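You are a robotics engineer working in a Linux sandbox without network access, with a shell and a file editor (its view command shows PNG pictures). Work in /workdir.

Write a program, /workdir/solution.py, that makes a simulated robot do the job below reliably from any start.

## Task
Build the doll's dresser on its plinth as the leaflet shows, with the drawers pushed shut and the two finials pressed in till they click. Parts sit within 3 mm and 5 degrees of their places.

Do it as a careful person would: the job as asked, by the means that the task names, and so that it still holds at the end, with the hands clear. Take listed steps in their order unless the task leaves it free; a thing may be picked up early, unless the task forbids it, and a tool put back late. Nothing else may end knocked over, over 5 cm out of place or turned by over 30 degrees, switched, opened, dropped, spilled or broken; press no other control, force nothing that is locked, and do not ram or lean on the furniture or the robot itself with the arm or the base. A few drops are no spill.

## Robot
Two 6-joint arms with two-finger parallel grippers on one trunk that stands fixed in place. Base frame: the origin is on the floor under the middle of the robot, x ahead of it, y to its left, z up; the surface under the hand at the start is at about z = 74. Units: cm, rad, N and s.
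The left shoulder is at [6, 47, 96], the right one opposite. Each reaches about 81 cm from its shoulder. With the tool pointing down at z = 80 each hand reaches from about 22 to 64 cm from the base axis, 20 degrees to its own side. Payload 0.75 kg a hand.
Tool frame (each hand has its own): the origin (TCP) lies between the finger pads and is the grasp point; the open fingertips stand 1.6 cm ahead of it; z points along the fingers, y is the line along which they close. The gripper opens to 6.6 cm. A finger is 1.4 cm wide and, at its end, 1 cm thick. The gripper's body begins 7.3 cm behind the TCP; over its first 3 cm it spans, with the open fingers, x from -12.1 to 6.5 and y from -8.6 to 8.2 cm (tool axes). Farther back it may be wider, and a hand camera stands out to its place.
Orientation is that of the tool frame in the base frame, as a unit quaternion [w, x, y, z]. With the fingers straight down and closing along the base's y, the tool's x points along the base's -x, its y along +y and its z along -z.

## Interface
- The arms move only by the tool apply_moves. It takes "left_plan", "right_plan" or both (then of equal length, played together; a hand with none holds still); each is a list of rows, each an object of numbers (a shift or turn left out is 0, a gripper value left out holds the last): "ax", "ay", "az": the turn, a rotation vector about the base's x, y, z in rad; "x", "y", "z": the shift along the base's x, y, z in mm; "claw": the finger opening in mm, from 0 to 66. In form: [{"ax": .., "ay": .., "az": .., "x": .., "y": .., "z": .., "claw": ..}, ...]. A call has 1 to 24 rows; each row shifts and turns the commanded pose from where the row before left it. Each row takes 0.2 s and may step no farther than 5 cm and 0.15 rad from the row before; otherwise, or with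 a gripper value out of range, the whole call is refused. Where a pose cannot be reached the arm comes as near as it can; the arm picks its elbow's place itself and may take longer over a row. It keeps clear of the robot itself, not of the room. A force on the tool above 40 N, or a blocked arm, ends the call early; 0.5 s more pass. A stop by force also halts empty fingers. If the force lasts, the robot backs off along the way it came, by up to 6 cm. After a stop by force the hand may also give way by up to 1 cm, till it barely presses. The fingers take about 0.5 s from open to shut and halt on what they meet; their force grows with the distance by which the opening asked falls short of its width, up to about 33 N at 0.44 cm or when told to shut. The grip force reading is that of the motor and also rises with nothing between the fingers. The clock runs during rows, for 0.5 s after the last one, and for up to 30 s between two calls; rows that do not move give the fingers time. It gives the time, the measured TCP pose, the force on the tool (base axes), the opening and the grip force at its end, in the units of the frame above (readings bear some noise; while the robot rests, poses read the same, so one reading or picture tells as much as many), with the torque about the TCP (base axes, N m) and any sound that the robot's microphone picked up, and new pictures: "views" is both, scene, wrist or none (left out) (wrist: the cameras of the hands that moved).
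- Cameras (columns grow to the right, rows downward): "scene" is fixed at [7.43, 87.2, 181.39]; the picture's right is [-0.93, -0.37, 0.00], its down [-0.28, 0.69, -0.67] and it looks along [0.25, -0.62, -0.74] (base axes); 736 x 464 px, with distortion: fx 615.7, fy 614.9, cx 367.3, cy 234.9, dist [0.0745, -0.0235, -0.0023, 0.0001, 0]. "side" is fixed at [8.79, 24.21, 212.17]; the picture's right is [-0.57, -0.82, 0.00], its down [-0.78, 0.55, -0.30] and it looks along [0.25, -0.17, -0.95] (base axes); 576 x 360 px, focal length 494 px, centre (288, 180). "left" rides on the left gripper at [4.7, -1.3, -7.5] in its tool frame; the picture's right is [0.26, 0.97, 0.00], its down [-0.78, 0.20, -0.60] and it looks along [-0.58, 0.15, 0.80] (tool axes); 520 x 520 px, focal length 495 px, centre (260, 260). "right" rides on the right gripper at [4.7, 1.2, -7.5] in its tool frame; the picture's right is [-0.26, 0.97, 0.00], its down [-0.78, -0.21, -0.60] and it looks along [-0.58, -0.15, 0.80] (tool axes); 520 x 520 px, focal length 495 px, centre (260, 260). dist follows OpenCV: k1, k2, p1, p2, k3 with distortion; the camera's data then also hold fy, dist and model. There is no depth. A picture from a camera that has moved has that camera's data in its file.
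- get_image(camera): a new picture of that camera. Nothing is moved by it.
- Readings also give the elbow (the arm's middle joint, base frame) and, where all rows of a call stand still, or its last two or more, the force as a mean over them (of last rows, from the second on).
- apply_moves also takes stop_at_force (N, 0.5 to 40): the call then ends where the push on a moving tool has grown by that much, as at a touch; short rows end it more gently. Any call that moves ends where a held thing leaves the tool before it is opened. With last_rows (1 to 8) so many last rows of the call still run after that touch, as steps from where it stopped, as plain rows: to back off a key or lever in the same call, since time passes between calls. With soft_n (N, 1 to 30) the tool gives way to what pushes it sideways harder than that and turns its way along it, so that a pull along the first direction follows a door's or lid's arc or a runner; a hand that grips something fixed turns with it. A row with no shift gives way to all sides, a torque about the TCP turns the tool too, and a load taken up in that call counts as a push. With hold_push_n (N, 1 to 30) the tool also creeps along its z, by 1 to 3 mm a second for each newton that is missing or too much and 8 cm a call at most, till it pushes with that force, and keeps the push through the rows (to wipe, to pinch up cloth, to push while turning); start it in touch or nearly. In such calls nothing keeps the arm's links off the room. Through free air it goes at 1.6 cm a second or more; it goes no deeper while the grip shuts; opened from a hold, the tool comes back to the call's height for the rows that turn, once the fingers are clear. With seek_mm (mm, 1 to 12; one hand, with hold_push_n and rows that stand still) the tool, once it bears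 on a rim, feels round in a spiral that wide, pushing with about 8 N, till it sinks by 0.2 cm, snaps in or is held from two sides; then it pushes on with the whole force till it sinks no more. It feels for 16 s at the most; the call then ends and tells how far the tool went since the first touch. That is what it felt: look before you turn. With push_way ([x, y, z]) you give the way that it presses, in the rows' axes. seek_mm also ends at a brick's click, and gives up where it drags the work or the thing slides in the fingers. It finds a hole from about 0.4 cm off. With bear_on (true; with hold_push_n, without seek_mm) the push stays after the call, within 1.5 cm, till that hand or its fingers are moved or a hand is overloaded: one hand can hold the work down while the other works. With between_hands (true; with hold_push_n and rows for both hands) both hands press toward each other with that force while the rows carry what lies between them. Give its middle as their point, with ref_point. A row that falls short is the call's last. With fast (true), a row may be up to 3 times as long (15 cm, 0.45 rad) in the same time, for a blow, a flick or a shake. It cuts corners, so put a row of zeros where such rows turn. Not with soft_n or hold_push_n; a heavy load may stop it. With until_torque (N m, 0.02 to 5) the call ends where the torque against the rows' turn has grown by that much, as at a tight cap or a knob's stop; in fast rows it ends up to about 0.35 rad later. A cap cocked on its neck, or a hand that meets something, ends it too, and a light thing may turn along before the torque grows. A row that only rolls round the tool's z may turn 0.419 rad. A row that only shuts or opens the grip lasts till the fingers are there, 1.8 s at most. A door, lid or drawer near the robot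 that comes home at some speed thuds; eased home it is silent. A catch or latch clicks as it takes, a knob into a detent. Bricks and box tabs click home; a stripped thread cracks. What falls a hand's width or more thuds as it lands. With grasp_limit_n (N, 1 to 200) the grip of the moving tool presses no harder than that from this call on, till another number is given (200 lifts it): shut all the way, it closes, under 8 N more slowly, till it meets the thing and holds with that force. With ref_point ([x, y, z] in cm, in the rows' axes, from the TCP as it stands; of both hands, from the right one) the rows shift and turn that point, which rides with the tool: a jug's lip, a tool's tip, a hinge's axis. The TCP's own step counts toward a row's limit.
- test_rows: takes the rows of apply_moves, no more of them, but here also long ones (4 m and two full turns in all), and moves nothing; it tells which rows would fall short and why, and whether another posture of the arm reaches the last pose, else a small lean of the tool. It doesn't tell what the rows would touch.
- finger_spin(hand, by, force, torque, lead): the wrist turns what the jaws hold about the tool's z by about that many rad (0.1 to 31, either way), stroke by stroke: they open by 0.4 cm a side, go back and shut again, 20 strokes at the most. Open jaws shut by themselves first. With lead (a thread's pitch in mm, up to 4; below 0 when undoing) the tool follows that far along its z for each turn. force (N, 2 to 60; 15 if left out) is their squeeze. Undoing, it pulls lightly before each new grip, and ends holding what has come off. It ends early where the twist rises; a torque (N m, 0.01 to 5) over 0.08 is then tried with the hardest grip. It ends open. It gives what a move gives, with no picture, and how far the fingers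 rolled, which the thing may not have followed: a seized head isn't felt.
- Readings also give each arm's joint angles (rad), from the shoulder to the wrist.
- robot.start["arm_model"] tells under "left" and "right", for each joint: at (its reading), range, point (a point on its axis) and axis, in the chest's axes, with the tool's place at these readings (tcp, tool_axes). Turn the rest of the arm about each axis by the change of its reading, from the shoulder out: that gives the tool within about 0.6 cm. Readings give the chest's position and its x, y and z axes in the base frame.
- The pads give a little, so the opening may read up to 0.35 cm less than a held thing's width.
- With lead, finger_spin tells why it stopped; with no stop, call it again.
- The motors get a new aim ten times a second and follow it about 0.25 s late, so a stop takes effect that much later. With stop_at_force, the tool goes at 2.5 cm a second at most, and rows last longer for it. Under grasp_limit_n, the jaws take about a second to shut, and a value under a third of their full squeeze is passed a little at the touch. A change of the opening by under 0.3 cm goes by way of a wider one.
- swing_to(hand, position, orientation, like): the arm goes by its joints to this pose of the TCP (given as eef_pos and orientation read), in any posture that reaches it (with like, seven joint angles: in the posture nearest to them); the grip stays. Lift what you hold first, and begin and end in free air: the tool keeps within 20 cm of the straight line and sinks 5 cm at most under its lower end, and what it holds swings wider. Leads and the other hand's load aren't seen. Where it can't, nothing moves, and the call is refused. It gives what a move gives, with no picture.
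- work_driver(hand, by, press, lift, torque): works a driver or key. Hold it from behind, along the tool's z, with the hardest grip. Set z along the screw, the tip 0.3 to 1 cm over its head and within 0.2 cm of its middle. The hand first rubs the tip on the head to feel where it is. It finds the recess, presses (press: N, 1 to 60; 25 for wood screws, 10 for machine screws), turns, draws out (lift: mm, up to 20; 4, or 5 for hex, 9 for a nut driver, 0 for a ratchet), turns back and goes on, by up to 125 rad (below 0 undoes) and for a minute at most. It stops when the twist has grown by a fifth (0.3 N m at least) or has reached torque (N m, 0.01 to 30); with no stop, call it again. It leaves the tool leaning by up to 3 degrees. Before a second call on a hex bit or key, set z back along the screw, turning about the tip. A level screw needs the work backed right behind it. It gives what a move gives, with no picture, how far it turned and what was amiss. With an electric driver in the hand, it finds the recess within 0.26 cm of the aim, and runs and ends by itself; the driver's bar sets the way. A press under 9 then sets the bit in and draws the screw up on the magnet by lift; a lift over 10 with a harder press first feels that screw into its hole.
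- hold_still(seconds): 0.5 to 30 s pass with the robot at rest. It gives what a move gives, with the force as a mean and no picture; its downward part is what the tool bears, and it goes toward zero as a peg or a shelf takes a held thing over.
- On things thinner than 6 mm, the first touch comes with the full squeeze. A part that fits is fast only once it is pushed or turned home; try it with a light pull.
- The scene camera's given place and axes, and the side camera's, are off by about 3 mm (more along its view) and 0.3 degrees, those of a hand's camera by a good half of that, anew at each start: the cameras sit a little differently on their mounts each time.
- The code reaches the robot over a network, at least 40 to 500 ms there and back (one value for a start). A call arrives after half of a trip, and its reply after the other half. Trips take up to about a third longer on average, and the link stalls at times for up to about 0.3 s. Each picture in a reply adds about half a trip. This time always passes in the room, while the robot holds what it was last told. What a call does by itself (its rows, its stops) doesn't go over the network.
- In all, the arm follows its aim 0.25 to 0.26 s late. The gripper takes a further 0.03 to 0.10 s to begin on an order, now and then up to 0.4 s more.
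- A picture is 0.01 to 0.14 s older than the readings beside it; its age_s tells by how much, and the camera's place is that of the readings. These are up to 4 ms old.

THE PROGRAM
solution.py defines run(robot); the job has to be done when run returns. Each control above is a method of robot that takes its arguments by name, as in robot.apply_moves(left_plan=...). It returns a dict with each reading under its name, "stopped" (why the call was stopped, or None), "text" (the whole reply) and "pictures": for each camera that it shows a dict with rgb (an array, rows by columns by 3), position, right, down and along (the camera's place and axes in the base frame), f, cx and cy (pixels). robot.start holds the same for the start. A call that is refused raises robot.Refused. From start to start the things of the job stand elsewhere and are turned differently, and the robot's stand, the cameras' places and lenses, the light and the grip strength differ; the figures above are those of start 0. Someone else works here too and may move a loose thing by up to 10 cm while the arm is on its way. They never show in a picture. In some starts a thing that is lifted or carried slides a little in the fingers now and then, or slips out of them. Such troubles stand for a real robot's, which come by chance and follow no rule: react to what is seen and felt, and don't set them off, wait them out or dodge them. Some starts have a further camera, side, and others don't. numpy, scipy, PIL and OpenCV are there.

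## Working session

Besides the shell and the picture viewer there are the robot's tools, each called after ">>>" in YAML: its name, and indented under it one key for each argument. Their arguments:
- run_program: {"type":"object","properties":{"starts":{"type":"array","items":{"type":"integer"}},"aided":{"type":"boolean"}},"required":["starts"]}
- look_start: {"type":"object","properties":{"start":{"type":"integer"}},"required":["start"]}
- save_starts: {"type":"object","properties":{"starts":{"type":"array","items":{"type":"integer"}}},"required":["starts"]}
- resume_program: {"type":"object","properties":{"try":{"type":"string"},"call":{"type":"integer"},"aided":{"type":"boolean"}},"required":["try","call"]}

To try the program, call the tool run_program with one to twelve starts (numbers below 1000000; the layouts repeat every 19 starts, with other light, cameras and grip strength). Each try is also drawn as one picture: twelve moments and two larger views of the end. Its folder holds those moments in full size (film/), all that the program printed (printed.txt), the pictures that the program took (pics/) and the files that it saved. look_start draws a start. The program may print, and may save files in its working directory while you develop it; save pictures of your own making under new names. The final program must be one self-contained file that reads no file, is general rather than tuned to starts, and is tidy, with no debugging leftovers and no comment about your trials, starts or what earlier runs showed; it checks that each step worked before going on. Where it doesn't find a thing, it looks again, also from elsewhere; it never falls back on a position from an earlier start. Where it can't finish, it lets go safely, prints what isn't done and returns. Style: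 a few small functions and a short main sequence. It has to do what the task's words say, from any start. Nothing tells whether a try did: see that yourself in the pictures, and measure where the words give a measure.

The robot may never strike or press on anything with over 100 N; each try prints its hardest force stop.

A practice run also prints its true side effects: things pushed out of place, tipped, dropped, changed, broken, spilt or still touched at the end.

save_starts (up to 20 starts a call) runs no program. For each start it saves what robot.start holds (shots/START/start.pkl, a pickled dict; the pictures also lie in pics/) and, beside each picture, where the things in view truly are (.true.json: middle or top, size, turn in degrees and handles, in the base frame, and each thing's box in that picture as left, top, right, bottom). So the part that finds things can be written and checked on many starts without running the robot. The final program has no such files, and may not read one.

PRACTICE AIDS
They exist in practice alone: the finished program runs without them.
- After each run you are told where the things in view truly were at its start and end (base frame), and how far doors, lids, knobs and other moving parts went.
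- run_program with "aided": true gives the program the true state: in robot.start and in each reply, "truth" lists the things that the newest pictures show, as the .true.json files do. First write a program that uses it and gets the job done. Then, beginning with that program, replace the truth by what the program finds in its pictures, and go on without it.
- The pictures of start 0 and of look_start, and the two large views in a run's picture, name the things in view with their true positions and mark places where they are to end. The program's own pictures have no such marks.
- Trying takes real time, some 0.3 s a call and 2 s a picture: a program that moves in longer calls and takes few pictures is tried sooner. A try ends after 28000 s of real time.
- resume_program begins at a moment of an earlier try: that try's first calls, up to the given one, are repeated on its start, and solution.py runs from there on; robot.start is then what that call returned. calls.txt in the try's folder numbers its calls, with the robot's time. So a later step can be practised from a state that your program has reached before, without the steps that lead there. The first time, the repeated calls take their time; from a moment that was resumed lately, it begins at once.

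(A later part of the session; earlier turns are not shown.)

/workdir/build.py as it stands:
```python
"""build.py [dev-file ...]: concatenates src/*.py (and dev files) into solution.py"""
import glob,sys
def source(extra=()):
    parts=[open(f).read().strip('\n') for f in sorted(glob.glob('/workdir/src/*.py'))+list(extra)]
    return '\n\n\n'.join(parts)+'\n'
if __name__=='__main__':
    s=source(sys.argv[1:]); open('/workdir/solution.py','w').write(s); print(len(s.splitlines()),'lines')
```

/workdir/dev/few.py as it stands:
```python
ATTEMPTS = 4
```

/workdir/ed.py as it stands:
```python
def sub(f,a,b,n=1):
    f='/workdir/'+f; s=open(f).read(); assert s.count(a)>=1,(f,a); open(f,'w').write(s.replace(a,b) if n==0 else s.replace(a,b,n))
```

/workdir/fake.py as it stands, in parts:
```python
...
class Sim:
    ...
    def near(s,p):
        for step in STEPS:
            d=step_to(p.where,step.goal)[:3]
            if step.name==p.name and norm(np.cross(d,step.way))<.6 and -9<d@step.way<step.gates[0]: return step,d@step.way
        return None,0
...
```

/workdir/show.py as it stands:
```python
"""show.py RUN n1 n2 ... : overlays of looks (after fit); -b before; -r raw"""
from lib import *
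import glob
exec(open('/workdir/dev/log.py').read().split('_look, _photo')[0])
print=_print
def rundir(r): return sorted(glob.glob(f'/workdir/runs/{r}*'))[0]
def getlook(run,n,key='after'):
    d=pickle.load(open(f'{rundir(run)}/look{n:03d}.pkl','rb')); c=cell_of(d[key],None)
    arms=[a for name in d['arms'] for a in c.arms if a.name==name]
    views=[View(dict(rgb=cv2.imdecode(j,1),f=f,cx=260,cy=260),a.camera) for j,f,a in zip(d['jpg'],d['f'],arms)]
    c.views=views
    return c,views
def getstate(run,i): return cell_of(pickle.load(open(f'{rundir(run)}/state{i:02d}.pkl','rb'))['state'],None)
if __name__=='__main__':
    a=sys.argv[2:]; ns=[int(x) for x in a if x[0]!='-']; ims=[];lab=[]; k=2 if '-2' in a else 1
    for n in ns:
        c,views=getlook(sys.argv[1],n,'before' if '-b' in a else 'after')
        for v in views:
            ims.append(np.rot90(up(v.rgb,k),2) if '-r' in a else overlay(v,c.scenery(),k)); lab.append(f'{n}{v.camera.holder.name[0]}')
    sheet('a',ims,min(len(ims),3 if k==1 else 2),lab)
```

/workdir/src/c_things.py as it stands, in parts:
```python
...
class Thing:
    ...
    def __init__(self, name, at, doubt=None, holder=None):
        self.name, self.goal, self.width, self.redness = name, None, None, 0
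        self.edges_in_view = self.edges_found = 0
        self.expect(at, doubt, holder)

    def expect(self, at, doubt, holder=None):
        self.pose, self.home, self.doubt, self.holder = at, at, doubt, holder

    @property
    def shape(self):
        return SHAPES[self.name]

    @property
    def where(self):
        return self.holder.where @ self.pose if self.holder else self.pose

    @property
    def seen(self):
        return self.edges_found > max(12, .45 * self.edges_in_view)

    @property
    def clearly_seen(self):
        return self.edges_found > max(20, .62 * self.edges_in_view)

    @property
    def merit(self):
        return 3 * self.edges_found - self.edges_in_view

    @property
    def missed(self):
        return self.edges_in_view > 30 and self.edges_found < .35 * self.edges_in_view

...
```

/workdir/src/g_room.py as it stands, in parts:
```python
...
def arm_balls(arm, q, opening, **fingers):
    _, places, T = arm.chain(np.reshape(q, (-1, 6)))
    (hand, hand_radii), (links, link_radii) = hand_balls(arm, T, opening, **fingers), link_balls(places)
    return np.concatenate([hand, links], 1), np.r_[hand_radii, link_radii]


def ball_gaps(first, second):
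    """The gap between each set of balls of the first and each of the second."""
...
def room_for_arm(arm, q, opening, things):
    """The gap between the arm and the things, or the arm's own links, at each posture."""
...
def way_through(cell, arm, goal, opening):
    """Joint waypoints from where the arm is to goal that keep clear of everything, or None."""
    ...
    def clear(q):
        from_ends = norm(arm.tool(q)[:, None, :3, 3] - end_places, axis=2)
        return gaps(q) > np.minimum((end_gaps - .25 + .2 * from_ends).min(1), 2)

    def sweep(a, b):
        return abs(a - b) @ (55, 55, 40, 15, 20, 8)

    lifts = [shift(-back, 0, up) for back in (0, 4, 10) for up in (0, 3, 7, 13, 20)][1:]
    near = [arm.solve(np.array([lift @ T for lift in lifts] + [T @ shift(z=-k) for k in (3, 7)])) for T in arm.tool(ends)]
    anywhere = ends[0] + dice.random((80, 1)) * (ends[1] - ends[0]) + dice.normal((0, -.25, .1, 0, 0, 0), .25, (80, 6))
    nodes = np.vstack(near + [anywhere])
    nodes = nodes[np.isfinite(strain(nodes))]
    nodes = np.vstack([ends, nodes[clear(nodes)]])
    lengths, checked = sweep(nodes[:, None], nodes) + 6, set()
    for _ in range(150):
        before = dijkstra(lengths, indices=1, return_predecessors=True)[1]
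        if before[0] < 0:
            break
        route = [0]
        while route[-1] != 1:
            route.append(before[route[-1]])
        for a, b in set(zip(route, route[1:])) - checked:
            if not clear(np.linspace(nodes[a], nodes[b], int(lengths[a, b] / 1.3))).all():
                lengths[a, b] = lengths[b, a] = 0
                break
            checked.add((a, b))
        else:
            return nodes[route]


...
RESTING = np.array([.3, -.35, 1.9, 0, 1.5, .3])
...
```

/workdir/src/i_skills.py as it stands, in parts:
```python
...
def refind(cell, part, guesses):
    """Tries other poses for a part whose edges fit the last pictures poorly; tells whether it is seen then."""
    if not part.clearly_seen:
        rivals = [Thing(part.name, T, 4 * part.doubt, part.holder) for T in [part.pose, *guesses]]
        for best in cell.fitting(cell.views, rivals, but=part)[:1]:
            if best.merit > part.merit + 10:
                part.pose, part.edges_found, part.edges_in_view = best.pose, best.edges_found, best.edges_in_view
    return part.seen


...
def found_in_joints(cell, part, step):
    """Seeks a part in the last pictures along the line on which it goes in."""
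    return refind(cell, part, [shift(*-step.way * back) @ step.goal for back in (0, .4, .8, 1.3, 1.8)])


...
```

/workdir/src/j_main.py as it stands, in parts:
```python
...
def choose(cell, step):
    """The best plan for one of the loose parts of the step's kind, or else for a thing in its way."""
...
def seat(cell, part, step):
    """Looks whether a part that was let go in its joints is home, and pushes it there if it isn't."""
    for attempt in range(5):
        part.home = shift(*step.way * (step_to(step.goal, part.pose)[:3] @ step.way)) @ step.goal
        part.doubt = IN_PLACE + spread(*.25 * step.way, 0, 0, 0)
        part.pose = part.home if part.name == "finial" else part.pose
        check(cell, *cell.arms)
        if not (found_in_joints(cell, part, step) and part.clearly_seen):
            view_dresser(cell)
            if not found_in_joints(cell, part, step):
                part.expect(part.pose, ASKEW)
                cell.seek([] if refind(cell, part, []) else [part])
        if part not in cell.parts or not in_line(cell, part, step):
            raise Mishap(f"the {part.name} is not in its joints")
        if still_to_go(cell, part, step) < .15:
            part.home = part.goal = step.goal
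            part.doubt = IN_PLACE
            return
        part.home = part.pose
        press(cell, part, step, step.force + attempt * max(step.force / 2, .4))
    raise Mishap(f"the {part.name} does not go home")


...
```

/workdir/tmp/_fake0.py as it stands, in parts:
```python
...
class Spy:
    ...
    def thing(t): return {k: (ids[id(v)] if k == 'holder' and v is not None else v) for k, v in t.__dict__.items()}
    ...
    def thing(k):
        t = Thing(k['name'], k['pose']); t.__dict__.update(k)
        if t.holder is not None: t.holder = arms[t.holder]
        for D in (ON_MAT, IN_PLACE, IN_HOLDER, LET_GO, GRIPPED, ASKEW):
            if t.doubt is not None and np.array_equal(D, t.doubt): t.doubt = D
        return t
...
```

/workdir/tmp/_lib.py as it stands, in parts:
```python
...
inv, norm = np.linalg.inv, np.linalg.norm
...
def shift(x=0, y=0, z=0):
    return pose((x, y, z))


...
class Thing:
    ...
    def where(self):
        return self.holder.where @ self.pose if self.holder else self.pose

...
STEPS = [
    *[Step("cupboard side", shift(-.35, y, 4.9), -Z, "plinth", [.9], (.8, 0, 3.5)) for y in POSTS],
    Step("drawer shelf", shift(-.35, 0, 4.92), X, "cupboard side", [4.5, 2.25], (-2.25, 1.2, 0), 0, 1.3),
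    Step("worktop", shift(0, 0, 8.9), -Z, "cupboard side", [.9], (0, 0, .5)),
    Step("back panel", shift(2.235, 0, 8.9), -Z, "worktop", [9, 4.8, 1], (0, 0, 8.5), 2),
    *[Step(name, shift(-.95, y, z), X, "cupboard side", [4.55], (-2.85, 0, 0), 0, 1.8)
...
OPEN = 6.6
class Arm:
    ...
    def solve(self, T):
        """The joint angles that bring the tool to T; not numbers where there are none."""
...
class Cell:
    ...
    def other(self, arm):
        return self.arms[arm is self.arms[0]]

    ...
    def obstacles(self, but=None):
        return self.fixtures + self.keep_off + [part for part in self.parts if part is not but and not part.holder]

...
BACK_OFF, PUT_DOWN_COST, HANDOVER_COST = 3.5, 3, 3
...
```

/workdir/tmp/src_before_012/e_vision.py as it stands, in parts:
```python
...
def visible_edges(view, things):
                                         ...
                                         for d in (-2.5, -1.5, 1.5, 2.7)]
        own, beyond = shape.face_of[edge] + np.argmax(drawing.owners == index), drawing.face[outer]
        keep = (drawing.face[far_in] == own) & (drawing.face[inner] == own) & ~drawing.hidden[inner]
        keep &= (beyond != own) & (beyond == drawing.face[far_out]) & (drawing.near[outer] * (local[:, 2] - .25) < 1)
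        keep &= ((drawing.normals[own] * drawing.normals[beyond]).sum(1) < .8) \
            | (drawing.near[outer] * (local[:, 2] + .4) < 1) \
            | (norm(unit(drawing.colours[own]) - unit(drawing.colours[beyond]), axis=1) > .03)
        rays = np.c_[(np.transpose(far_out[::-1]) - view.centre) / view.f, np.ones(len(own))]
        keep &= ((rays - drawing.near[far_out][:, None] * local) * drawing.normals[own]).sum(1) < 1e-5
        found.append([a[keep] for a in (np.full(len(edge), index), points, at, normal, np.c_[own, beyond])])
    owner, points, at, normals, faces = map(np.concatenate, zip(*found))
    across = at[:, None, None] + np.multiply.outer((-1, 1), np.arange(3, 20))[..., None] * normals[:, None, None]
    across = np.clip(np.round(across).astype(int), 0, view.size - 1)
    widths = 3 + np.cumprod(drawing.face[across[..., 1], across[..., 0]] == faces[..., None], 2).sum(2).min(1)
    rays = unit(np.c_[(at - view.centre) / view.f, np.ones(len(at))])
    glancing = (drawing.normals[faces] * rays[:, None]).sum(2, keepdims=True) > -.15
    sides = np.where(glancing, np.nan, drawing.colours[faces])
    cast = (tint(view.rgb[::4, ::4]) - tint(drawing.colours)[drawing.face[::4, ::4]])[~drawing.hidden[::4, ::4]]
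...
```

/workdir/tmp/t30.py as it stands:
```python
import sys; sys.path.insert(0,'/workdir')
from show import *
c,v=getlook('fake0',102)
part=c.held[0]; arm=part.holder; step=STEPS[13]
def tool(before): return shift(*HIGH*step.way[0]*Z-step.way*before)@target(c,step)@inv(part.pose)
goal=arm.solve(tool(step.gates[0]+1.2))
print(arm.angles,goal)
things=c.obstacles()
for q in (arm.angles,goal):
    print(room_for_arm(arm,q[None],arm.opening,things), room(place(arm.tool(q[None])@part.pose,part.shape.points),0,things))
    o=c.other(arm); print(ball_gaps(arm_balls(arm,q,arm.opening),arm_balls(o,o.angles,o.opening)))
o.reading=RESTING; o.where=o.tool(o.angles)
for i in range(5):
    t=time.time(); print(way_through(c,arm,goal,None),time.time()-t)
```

View /workdir/tmp/a.png

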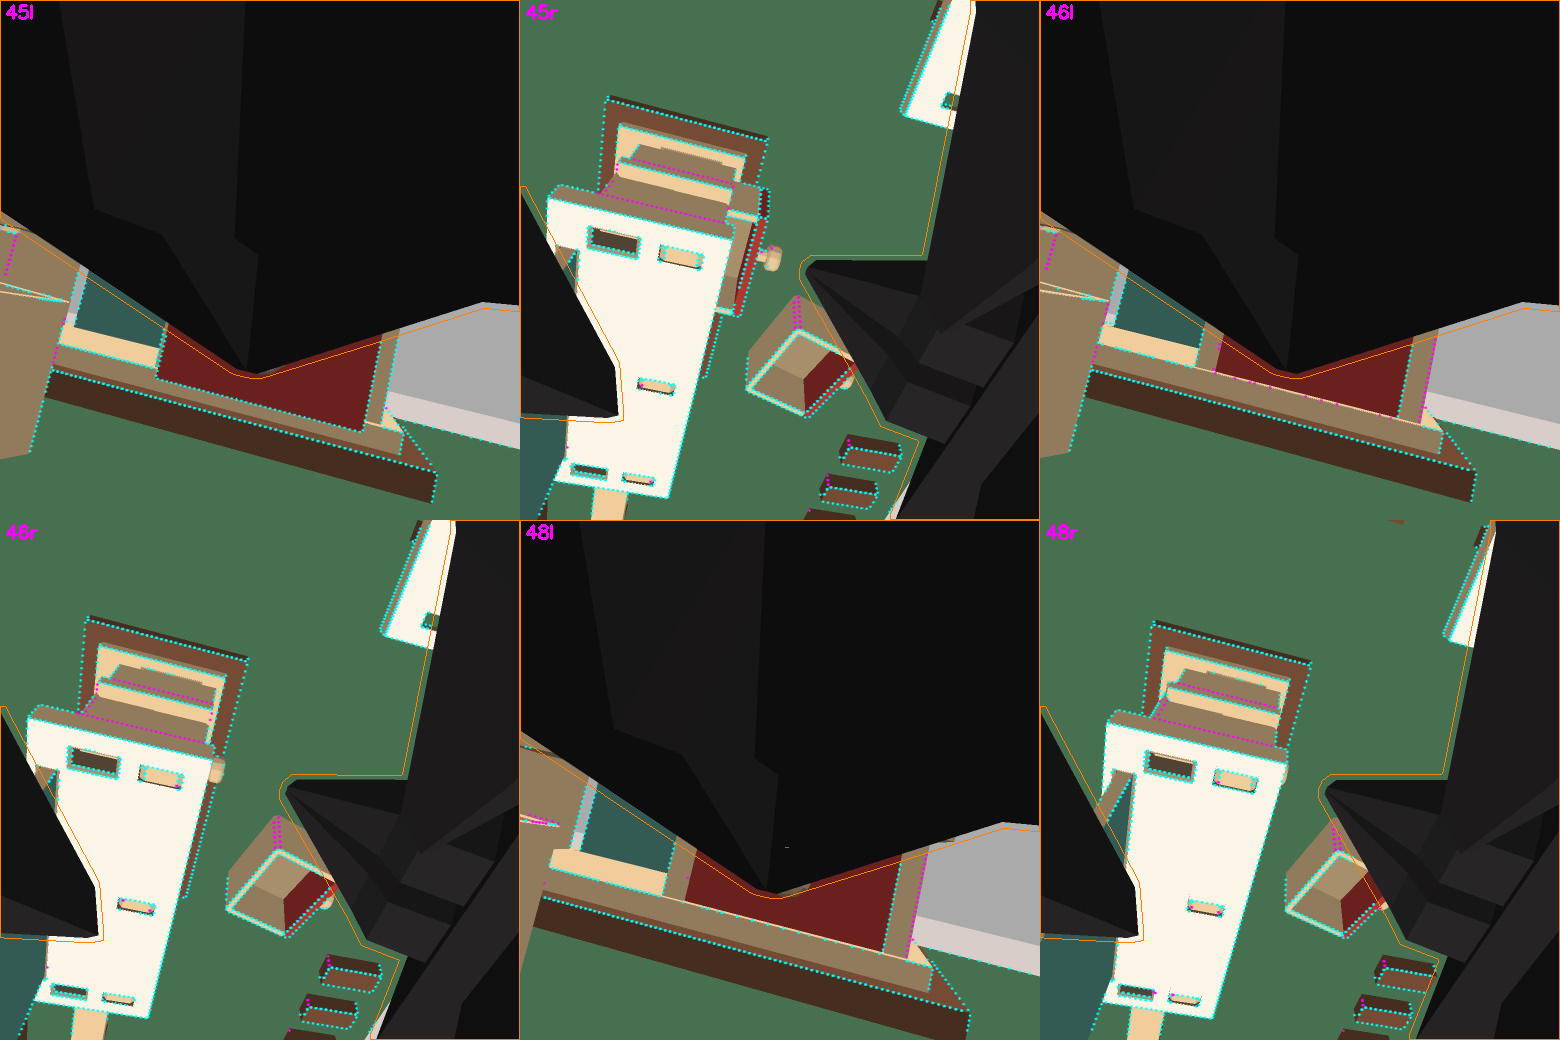

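```bash
cd /workdir && cat ed.py && python3 - <<'E'
from ed import sub
sub('src/e_vision.py','''        keep &= ((drawing.normals[own] * drawing.normals[beyond]).sum(1) < .8) \\
            | (drawing.near[outer] * (local[:, 2] + .4) < 1) \\
''','''        parallel = (drawing.normals[own] * drawing.normals[beyond]).sum(1) > .8
        keep &= ~parallel | (drawing.near[outer] * (local[:, 2] + .4) < 1) \\
''')
sub('src/e_vision.py','''        keep &= ((rays - drawing.near[far_out][:, None] * local) * drawing.normals[own]).sum(1) < 1e-5
''','''        proud = ((rays - drawing.near[far_out][:, None] * local) * drawing.normals[own]).sum(1)
        keep &= proud < 1e-5 + .1 * parallel * drawing.near[far_out]
''')
sub('src/g_room.py','''    anywhere = ends[0]''','''    raised = [np.r_[q[0], lean, bend, q[3:]] for q in ends for lean in (.3, -.1, -.5) for bend in (1.2, 1.6)]
    anywhere = ends[0]''')
sub('src/g_room.py','np.vstack(near + [anywhere])','np.vstack(near + [raised, anywhere])')
sub('src/g_room.py','''                lengths[a, b] = lengths[b, a] = 0
                break
''','''                lengths[a, b] = lengths[b, a] = 0
                failures[[a, b]] += 1
                break
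''')
sub('src/g_room.py','''    lengths, checked = sweep(nodes[:, None], nodes) + 6, set()''','''    lengths, failures, checked = sweep(nodes[:, None], nodes) + 6, np.zeros(len(nodes)), set()''')
sub('src/g_room.py','''dijkstra(lengths, indices=1, return_predecessors=True)[1]''','''dijkstra(lengths + (lengths > 0) * failures ** 2, indices=1, return_predecessors=True)[1]''')
sub('src/i_skills.py',"from_ends","from_ends",0) if 0 else None
sub('src/j_main.py','''        if not (found_in_joints(cell, part, step) and part.clearly_seen):
''','''        if not part.clearly_seen:
''')
E
python3 tmp/t30.py
cat > tmp/t31.py <<'E'
import sys; sys.path.insert(0,'/workdir')
from show import *
c=getstate('fake0',6); step=STEPS[6]
_,part,leg,then=choose(c,step)
arm=leg.arm; print(arm.name,part.where[:3,3])
goal=arm.solve(part.where@leg.tool@shift(z=-BACK_OFF)); print(arm.angles,goal)
things=c.obstacles()
for q in (arm.angles,goal):
    print(room_for_arm(arm,q[None],arm.opening,things))
    o=c.other(arm); print(ball_gaps(arm_balls(arm,q,arm.opening),arm_balls(o,o.angles,o.opening)))
for i in range(3):
    t=time.time(); print(way_through(c,arm,goal,OPEN),time.time()-t)
o.reading=RESTING; o.where=o.tool(o.angles)
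for i in range(3):
    t=time.time(); print(way_through(c,arm,goal,OPEN),time.time()-t)
E
python3 tmp/t31.py
```

```text
def sub(f,a,b,n=1):
    f='/workdir/'+f; s=open(f).read(); assert s.count(a)>=1,(f,a); open(f,'w').write(s.replace(a,b) if n==0 else s.replace(a,b,n))
[ 0.61  0.87  1.32  1.46  1.25 -0.52] [ 1.03  0.91  1.33 -2.41  0.81 -2.13]
[3.] [3.]
[[37.72]]
[3.] [1.2]
[[29.44]]
[[ 0.61  0.87  1.32  1.46  1.25 -0.52]
 [ 0.66  0.54  1.45  1.41  1.24 -0.31]
 [ 1.18  0.53  1.37 -2.08  1.   -1.91]
 [ 1.03  0.91  1.33 -2.41  0.81 -2.13]] 1.3254024982452393
[[ 0.61  0.87  1.32  1.46  1.25 -0.52]
 [ 0.65  0.49  1.47  1.23  0.97 -0.7 ]
 [ 1.1   0.6   1.41 -2.16  0.71 -2.42]
 [ 1.03  0.91  1.33 -2.41  0.81 -2.13]] 1.8451275825500488
[[ 0.61  0.87  1.32  1.46  1.25 -0.52]
 [ 0.66  0.46  1.33  1.35  1.27 -0.11]
 [ 1.17  0.45  1.23 -2.44  1.09 -1.9 ]
 [ 1.03  0.91  1.33 -2.41  0.81 -2.13]] 1.777601718902588
[[ 0.61  0.87  1.32  1.46  1.25 -0.52]
 [ 0.66  0.46  1.33  1.35  1.27 -0.11]
 [ 1.18  0.49  1.38 -2.04  0.97 -2.3 ]
 [ 1.03  0.91  1.33 -2.41  0.81 -2.13]] 1.7501182556152344
[[ 0.61  0.87  1.32  1.46  1.25 -0.52]
 [ 0.66  0.46  1.33  1.35  1.27 -0.11]
 [ 1.1   0.6   1.41 -2.16  0.71 -2.42]
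 [ 1.03  0.91  1.33 -2.41  0.81 -2.13]] 1.864170789718628
left [-9.5   4.18  1.53]
[0.39 0.76 0.99 0.85 1.16 1.7 ] [ 0.83  0.5   1.69 -0.25  0.68 -2.45]
[0.48]
[[6.97]]
[1.96]
[[4.7]]
[[ 0.39  0.76  0.99  0.85  1.16  1.7 ]
 [ 0.39  0.3   1.2   0.85  1.16  1.7 ]
 [ 0.74  0.24  1.72  0.25  0.98 -1.66]
 [ 0.83  0.5   1.69 -0.25  0.68 -2.45]] 0.6699807643890381
[[ 0.39  0.76  0.99  0.85  1.16  1.7 ]
 [ 0.39  0.3   1.2   0.85  1.16  1.7 ]
 [ 0.9   0.23  1.64 -0.21  1.01 -2.46]
 [ 0.83  0.5   1.69 -0.25  0.68 -2.45]] 0.7287387847900391
[[ 0.39  0.76  0.99  0.85  1.16  1.7 ]
 [ 0.39  0.49  1.07  0.98  1.12  0.9 ]
 [ 0.49  0.46  1.51 -0.36  1.   -2.36]
 [ 0.83  0.5   1.69 -0.25  0.68 -2.45]] 0.20318865776062012
[[ 0.39  0.76  0.99  0.85  1.16  1.7 ]
 [ 0.42  0.56  1.11  0.82  1.19  1.78]
 [ 0.83  0.5   1.69 -0.25  0.68 -2.45]] 0.05125069618225098
[[ 0.39  0.76  0.99  0.85  1.16  1.7 ]
 [ 0.47  0.51  1.29  0.83  0.88  1.47]
 [ 0.83  0.5   1.69 -0.25  0.68 -2.45]] 0.034712791442871094
[[ 0.39  0.76  0.99  0.85  1.16  1.7 ]
 [ 0.42  0.56  1.11  0.82  1.19  1.78]
 [ 0.83  0.5   1.69 -0.25  0.68 -2.45]] 0.0823209285736084
```

```bash
cd /workdir && ls shots; (timeout 550 python3 fake.py 0 > tmp/f0.txt 2>&1 &  timeout 550 python3 fake.py 4 > tmp/f4.txt 2>&1; wait); cat tmp/f0.txt tmp/f4.txt; for s in 0 4; do grep -v ' move ' runs/fake${s}_start$s/log.txt | grep -E 'STEP|MISHAP|PRINT|REFOUND|press|view_dr' | cut -c1-150 | tr '\n' ';' ; echo; done
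```

```text
0
1
10
11
12
13
14
15
16
17
18
2
3
4
5
6
7
8
9
[574 1108s] real 126 cpu 125 step 16 | The dresser is built.
[783 1465s] real 200 cpu 200 step 16 | Trying again: the finial is not where it was. | Trying again: no finial is to be seen. | Trying again: no finial is to be seen. | Trying again: no finial is to be seen. | Trying again: no finial is to be seen. | Trying again: no finial is to be seen. | Trying again: no finial is to be seen. | Trying again: no finial is to be seen. | Trying again: no finial is to be seen. | Not done: finial.
[1 0s] === STEP 0 cupboard side;[31 47s] === STEP 1 cupboard side;[54 85s] === STEP 2 cupboard side;[76 116s] === STEP 3 drawer shelf;[121 203s] press drawer shelf 0.0;[131 223s] === STEP 4 worktop;[155 264s] === STEP 5 back panel;[189 320s] === STEP 6 red drawer;[215 371s] press red drawer 0.0;[226 398s] === STEP 7 red drawer;[251 447s] press red drawer 0.0;[261 468s] view_dresser ;[267 482s] === STEP 8 blue drawer;[292 528s] press blue drawer 0.0;[301 543s] === STEP 9 blue drawer;[337 628s]      REFOUND cupboard side 14/14 -> 25/29 by +0.8 -0.4 +0.5|-0.0 +3.6 +0.1;[342 634s] press blue drawer 0.0;[351 650s] === STEP 10 rack side;[376 695s] === STEP 11 rack side;[399 737s] === STEP 12 plate shelf;[439 808s] === STEP 13 plate shelf;[462 873s]    MISHAP in travel no free way for the right arm;[487 922s] === STEP 14 cornice;[498 959s]    MISHAP in travel no free way for the left arm;[516 988s] === STEP 15 finial;[542 1042s] === STEP 16 finial;[567 1086s] view_dresser ;[574 1108s] PRINT The dresser is built.;
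[1 0s] === STEP 0 cupboard side;[32 44s] === STEP 1 cupboard side;[54 73s] === STEP 2 cupboard side;[76 106s] === STEP 3 drawer shelf;[107 165s] press drawer shelf 0.0;[119 192s] === STEP 4 worktop;[147 250s] === STEP 5 back panel;[178 292s] === STEP 6 red drawer;[198 334s]      REFOUND cupboard side 15/16 -> 21/23 by -0.2 -0.2 +0.4|-0.3 +0.3 +0.1;[203 340s] press red drawer 0.0;[213 362s] view_dresser ;[217 371s] === STEP 7 red drawer;[242 421s] press red drawer 0.0;[252 442s] view_dresser ;[256 448s] === STEP 8 blue drawer;[295 527s] press blue drawer 0.0;[305 544s] === STEP 9 blue drawer;[347 630s] press blue drawer 0.0;[357 651s] === STEP 10 rack side;[381 694s] === STEP 11 rack side;[404 729s] === STEP 12 plate shelf;[446 806s] === STEP 13 plate shelf;[492 907s] === STEP 14 cornice;[503 947s]    MISHAP in travel no free way for the left arm;[522 979s] === STEP 15 finial;[525 986s]    MISHAP in take the finial is not where it was;[525 986s] PRINT Trying again: the finial is not where it was.;[574 1070s] === STEP 16 finial;[599 1114s] PRINT Trying again: no finial is to be seen.;[623 1154s] PRINT Trying again: no finial is to be seen.;[649 1204s] PRINT Trying again: no finial is to be seen.;[675 1254s] PRINT Trying again: no finial is to be seen.;[701 1304s] PRINT Trying again: no finial is to be seen.;[727 1353s] PRINT Trying again: no finial is to be seen.;[753 1403s] PRINT Trying again: no finial is to be seen.;[779 1453s] PRINT Trying again: no finial is to be seen.;[783 1465s] PRINT Not done: finial.;
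```

```bash
cd /workdir && grep -v ' move ' runs/fake4_start4/log.txt | awk '/STEP 15/{f=1} f' | head -60 | cut -c1-200; grep -v ' move ' runs/fake0_start0/log.txt | grep -B8 -A6 'REFOUND cupboard' | cut -c1-200
```

```text
[522 979s] === STEP 15 finial
[522 979s] take finial at [  4.45 -30.8    1.8 ] right w1.4 at [0.  0.  0.5] z[ 0.87 -0.   -0.5 ] cam[-0.5  0.  -0.9]
[525 986s]  look104 r +0.4 -0.4 +0.1|-0.0 -0.1 -0.1 all 155/155
[525 986s]      finial 12/12 at [  4.43 -30.81   1.8 ] [ 0. -0.  0.] changed -0.2 -0.1 -0.0|+0.0 -0.0 +0.0
[525 986s]      search ['finial'] -> []
[525 986s]    MISHAP in take the finial is not where it was
[525 986s] PRINT Trying again: the finial is not where it was.
[525 986s] recover 
[525 986s] look_down_on -7 22
[527 990s]  look105 l -0.4 -0.1 -0.2|+0.0 +0.0 +0.0 all 624/652
[527 990s]      search ['finial'] -> []
[527 990s] look_down_on -7 -24
[530 996s]  look106 r -0.3 +0.3 -0.2|+0.1 -0.1 +0.1 all 433/445
[530 996s]      search ['finial'] -> []
[530 996s] look_down_on -9 3
[532 999s]  look107 l +0.1 +0.0 +0.2|-0.0 -0.0 +0.0 all 886/914
[532 999s]      search ['finial'] -> []
[532 999s] look_down_on -7 -8
[534 1001s]  look108 l +0.4 +0.3 +0.0|-0.0 +0.0 -0.1 all 713/748
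[534 1001s]      search ['finial'] -> []
[534 1001s] look_down_on 4 20
[536 1005s]  look109 l -0.1 +0.1 +0.2|+0.0 +0.0 +0.0 all 376/385
[536 1005s]      search ['finial'] -> []
[536 1005s] look_down_on 4 -20
[538 1008s]  look110 r -0.4 -0.1 +0.6|-0.1 +0.1 -0.0 all 328/336
[538 1008s]      search ['finial'] -> []
[538 1008s] look_down_on -18 26
[540 1011s]  look111 l -0.3 -0.4 -0.6|+0.0 -0.1 +0.1 all 496/506
[540 1011s]      search ['finial'] -> []
[540 1011s] look_down_on -18 -26
[542 1014s]  look112 r -0.7 +0.4 -0.6|+0.1 -0.1 +0.0 all 469/478
[542 1014s]      search ['finial'] -> []
[542 1014s] look_down_on -18 0
[544 1018s]  look113 l +0.1 +0.1 +0.1|+0.0 +0.0 -0.1 all 741/749
[544 1018s]      search ['finial'] -> []
[544 1018s] look_down_on 6 0
[546 1021s]  look114 l +0.2 -0.4 -0.5|+0.0 +0.1 -0.0 all 932/954
[546 1021s]      search ['finial'] -> []
[546 1021s] look_down_on -4 38
[548 1026s]  look115 l -0.4 +0.0 +0.1|+0.1 -0.0 -0.1 all 333/334
[548 1026s]      search ['finial'] -> []
[548 1026s] look_down_on -4 -38
[550 1029s]  look116 r +0.8 -0.4 +0.8|-0.0 +0.1 +0.0 all 367/374
[550 1029s]      search ['finial'] -> []
[550 1029s] take finial at [  0.51 -30.82   1.8 ] right w1.4 at [0.  0.  0.5] z[ 0.17  0.94 -0.31] cam[-0.1 -0.3 -1. ]
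[553 1036s]  look117 r -0.1 -0.4 -0.1|-0.1 -0.0 -0.1 all 154/176
[553 1036s]      finial 33/34 at [  0.5  -30.81   1.79] [ 0.1 -0.  -0. ] changed -0.1 +0.1 -0.1|+0.0 -0.0 -0.0
[557 1046s] fit_in finial to [ 0.8 -4.  19.1]
[562 1059s]  look118 l -0.2 -0.2 +0.2|-0.1 +0.2 -0.0 r +0.5 +0.1 -0.0|-0.1 -0.0 +0.1 all 791/813
[562 1059s]      finial 45/47 togo 2.07 off +0.6 +0.0 +20.7|-0.3 +0.2 +0.1 changed +0.1 +0.1 -0.1|-0.0 +0.2 +0.2
[566 1063s]  look119 l +0.1 +0.0 -0.0|-0.0 +0.0 +0.0 r -0.1 +0.0 +0.0|+0.0 +0.1 -0.0 all 750/779
[566 1063s]      finial 35/36 togo 0.43 off +0.0 +0.2 +4.3|+0.0 +0.2 -0.0 changed -0.1 -0.0 +0.2|-0.0 -0.0 +0.2
[567 1064s]    !! apply_moves None ['sound: a click'] 
[569 1064s]  look120 l +0.0 +0.0 -0.0|-0.0 +0.0 +0.0 r -0.0 +0.0 -0.0|-0.0 +0.0 -0.0 all 760/790
[569 1064s]      finial 33/33 togo -0.00 off -0.1 -0.1 -0.0|-0.1 +0.2 -0.0 changed -0.0 +0.0 +0.0|-0.0 +0.0 +0.2
[569 1064s] let_go 
[572 1070s] seat 
[574 1070s]  look121 l -0.0 -0.0 +0.0|+0.0 -0.0 -0.0 r +0.2 +0.3 -0.0|+0.0 -0.0 -0.0 all 780/806
[574 1070s]      finial 51/55 togo -0.01 off +0.1 +0.0 -0.1|-0.2 +0.0 +0.0 changed +0.1 +0.0 -0.1|-0.2 +0.0 +0.0
[574 1070s] === STEP 16 finial
[322 603s]      blue drawer 261/261 at [-17.04  -3.98   1.53] [ 0.  -0.1 29.9] changed -0.4 +0.2 -0.0|+0.0 -0.1 -0.1
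[326 613s] fit_in blue drawer to [-0.95  3.1   6.75]
[330 622s]  look65 l +0.5 -0.1 +0.1|+0.0 -0.0 +0.0 r -0.5 +0.6 +0.1|+0.1 +0.1 +0.1 all 1238/1282
[330 622s]      blue drawer 383/391 togo 5.73 off -57.1 -0.1 +1.0|-0.0 +0.2 +0.0 changed +0.1 +0.0 +0.1|+0.0 +0.2 -0.1
[334 626s]  look66 l -0.1 +0.1 +0.0|-0.0 +0.0 +0.0 r +0.0 -0.0 +0.0|-0.0 +0.0 +0.0 all 1177/1216
[334 626s]      blue drawer 276/281 togo 4.13 off -41.1 +0.0 +0.8|+0.1 +0.2 +0.1 changed +0.0 +0.0 +0.1|-0.1 +0.2 -0.0
[337 628s]  look67 l -0.1 -0.0 +0.1|+0.0 +0.1 +0.1 r -0.0 -0.1 +0.1|-0.0 +0.0 -0.0 all 1151/1193
[337 628s]      blue drawer 245/249 togo 1.82 off -18.0 +0.0 +1.0|+0.0 -0.0 +0.0 changed -0.0 -0.0 -0.0|+0.0 -0.1 +0.0
[337 628s]      REFOUND cupboard side 14/14 -> 25/29 by +0.8 -0.4 +0.5|-0.0 +3.6 +0.1
[337 628s] let_go 
[340 634s] seat 
[342 634s]  look68 l +0.1 -0.1 -0.0|+0.0 -0.0 -0.0 r -0.0 +0.0 -0.0|-0.0 +0.0 +0.0 all 1172/1225
[342 634s]      blue drawer 242/248 togo 1.82 off -18.1 -0.0 -0.1|+0.2 +0.2 +0.1 changed -0.1 -0.0 -1.0|+0.1 +0.2 +0.1
[342 634s] press blue drawer 0.0
[346 641s]  look69 l -0.4 +0.0 -0.4|+0.2 +0.1 +0.0 r -0.2 -0.1 +0.1|-0.1 -0.0 +0.0 all 702/736
```

```bash
cd /workdir && python3 - <<'E'
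from ed import sub
sub('src/c_things.py','''    @property
    def seen(self):
        return self.edges_found > max(12, .45 * self.edges_in_view)

    @property
    def clearly_seen(self):
        return self.edges_found > max(20, .62 * self.edges_in_view)
''','''    @property
    def enough_edges(self):
        return min(20, 2.7 * norm(self.shape.high - self.shape.low))

    @property
    def seen(self):
        return self.edges_found > max(.6 * self.enough_edges, .45 * self.edges_in_view)

    @property
    def clearly_seen(self):
        return self.edges_found > max(self.enough_edges, .62 * self.edges_in_view)

    @property
    def missed(self):
        return self.edges_in_view > 1.5 * self.enough_edges and self.edges_found < .35 * self.edges_in_view
''')
sub('src/c_things.py','''    @property
    def missed(self):
        return self.edges_in_view > 30 and self.edges_found < .35 * self.edges_in_view

''','''    def fits_better_than(self, other):
        shares = [thing.edges_found / (thing.edges_in_view + 4) for thing in (self, other)]
        return self.merit > other.merit + self.enough_edges / 2 and shares[0] > shares[1]

''')
sub('src/i_skills.py','if best.merit > part.merit + 10:','if best.fits_better_than(part):')
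E
(timeout 550 python3 fake.py 3 > tmp/f0.txt 2>&1 &  timeout 550 python3 fake.py 4 steps=0,1,2,4,10,11,14,15,16 > tmp/f4.txt 2>&1; wait); cat tmp/f0.txt tmp/f4.txt; for s in 3 4; do grep -v ' move ' runs/fake${s}_start$s/log.txt | grep -E 'STEP|MISHAP|PRINT|REFOUND|press|view_dr' | cut -c1-150 | tr '\n' ';' ; echo; done
```

```text
[638 1249s] real 139 cpu 139 step 16 | The dresser is built.
[242 424s] real 42 cpu 41 step 8 | The dresser is built.
[1 0s] === STEP 0 cupboard side;[32 48s] === STEP 1 cupboard side;[54 80s] === STEP 2 cupboard side;[77 117s] === STEP 3 drawer shelf;[117 182s] press drawer shelf 0.0;[128 207s] === STEP 4 worktop;[147 254s]    MISHAP in travel no free way for the left arm;[169 300s] === STEP 5 back panel;[200 344s] === STEP 6 red drawer;[227 402s] press red drawer 0.0;[237 423s] view_dresser ;[242 434s] === STEP 7 red drawer;[282 520s] press red drawer 0.0;[292 543s] view_dresser ;[298 558s] === STEP 8 blue drawer;[338 638s] press blue drawer 0.0;[348 655s] === STEP 9 blue drawer;[389 742s] press blue drawer 0.0;[398 759s] === STEP 10 rack side;[423 805s] === STEP 11 rack side;[447 847s] === STEP 12 plate shelf;[488 920s] === STEP 13 plate shelf;[511 980s]    MISHAP in travel no free way for the right arm;[537 1031s] === STEP 14 cornice;[565 1094s] === STEP 15 finial;[589 1131s] === STEP 16 finial;[631 1229s] view_dresser ;[638 1249s] PRINT The dresser is built.;
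[1 0s] === STEP 0 cupboard side;[32 44s] === STEP 1 cupboard side;[54 73s] === STEP 2 cupboard side;[76 106s] === STEP 3 worktop;[103 155s] === STEP 4 rack side;[128 200s] === STEP 5 rack side;[152 245s] === STEP 6 cornice;[162 274s]    MISHAP in travel no free way for the left arm;[181 304s] === STEP 7 finial;[206 345s] === STEP 8 finial;[235 402s] view_dresser ;[242 424s] PRINT The dresser is built.;
```

```bash
cd /workdir && python3 build.py dev/log.py dev/few.py && wc -l solution.py
```

```text
2059 lines
2059 solution.py
```

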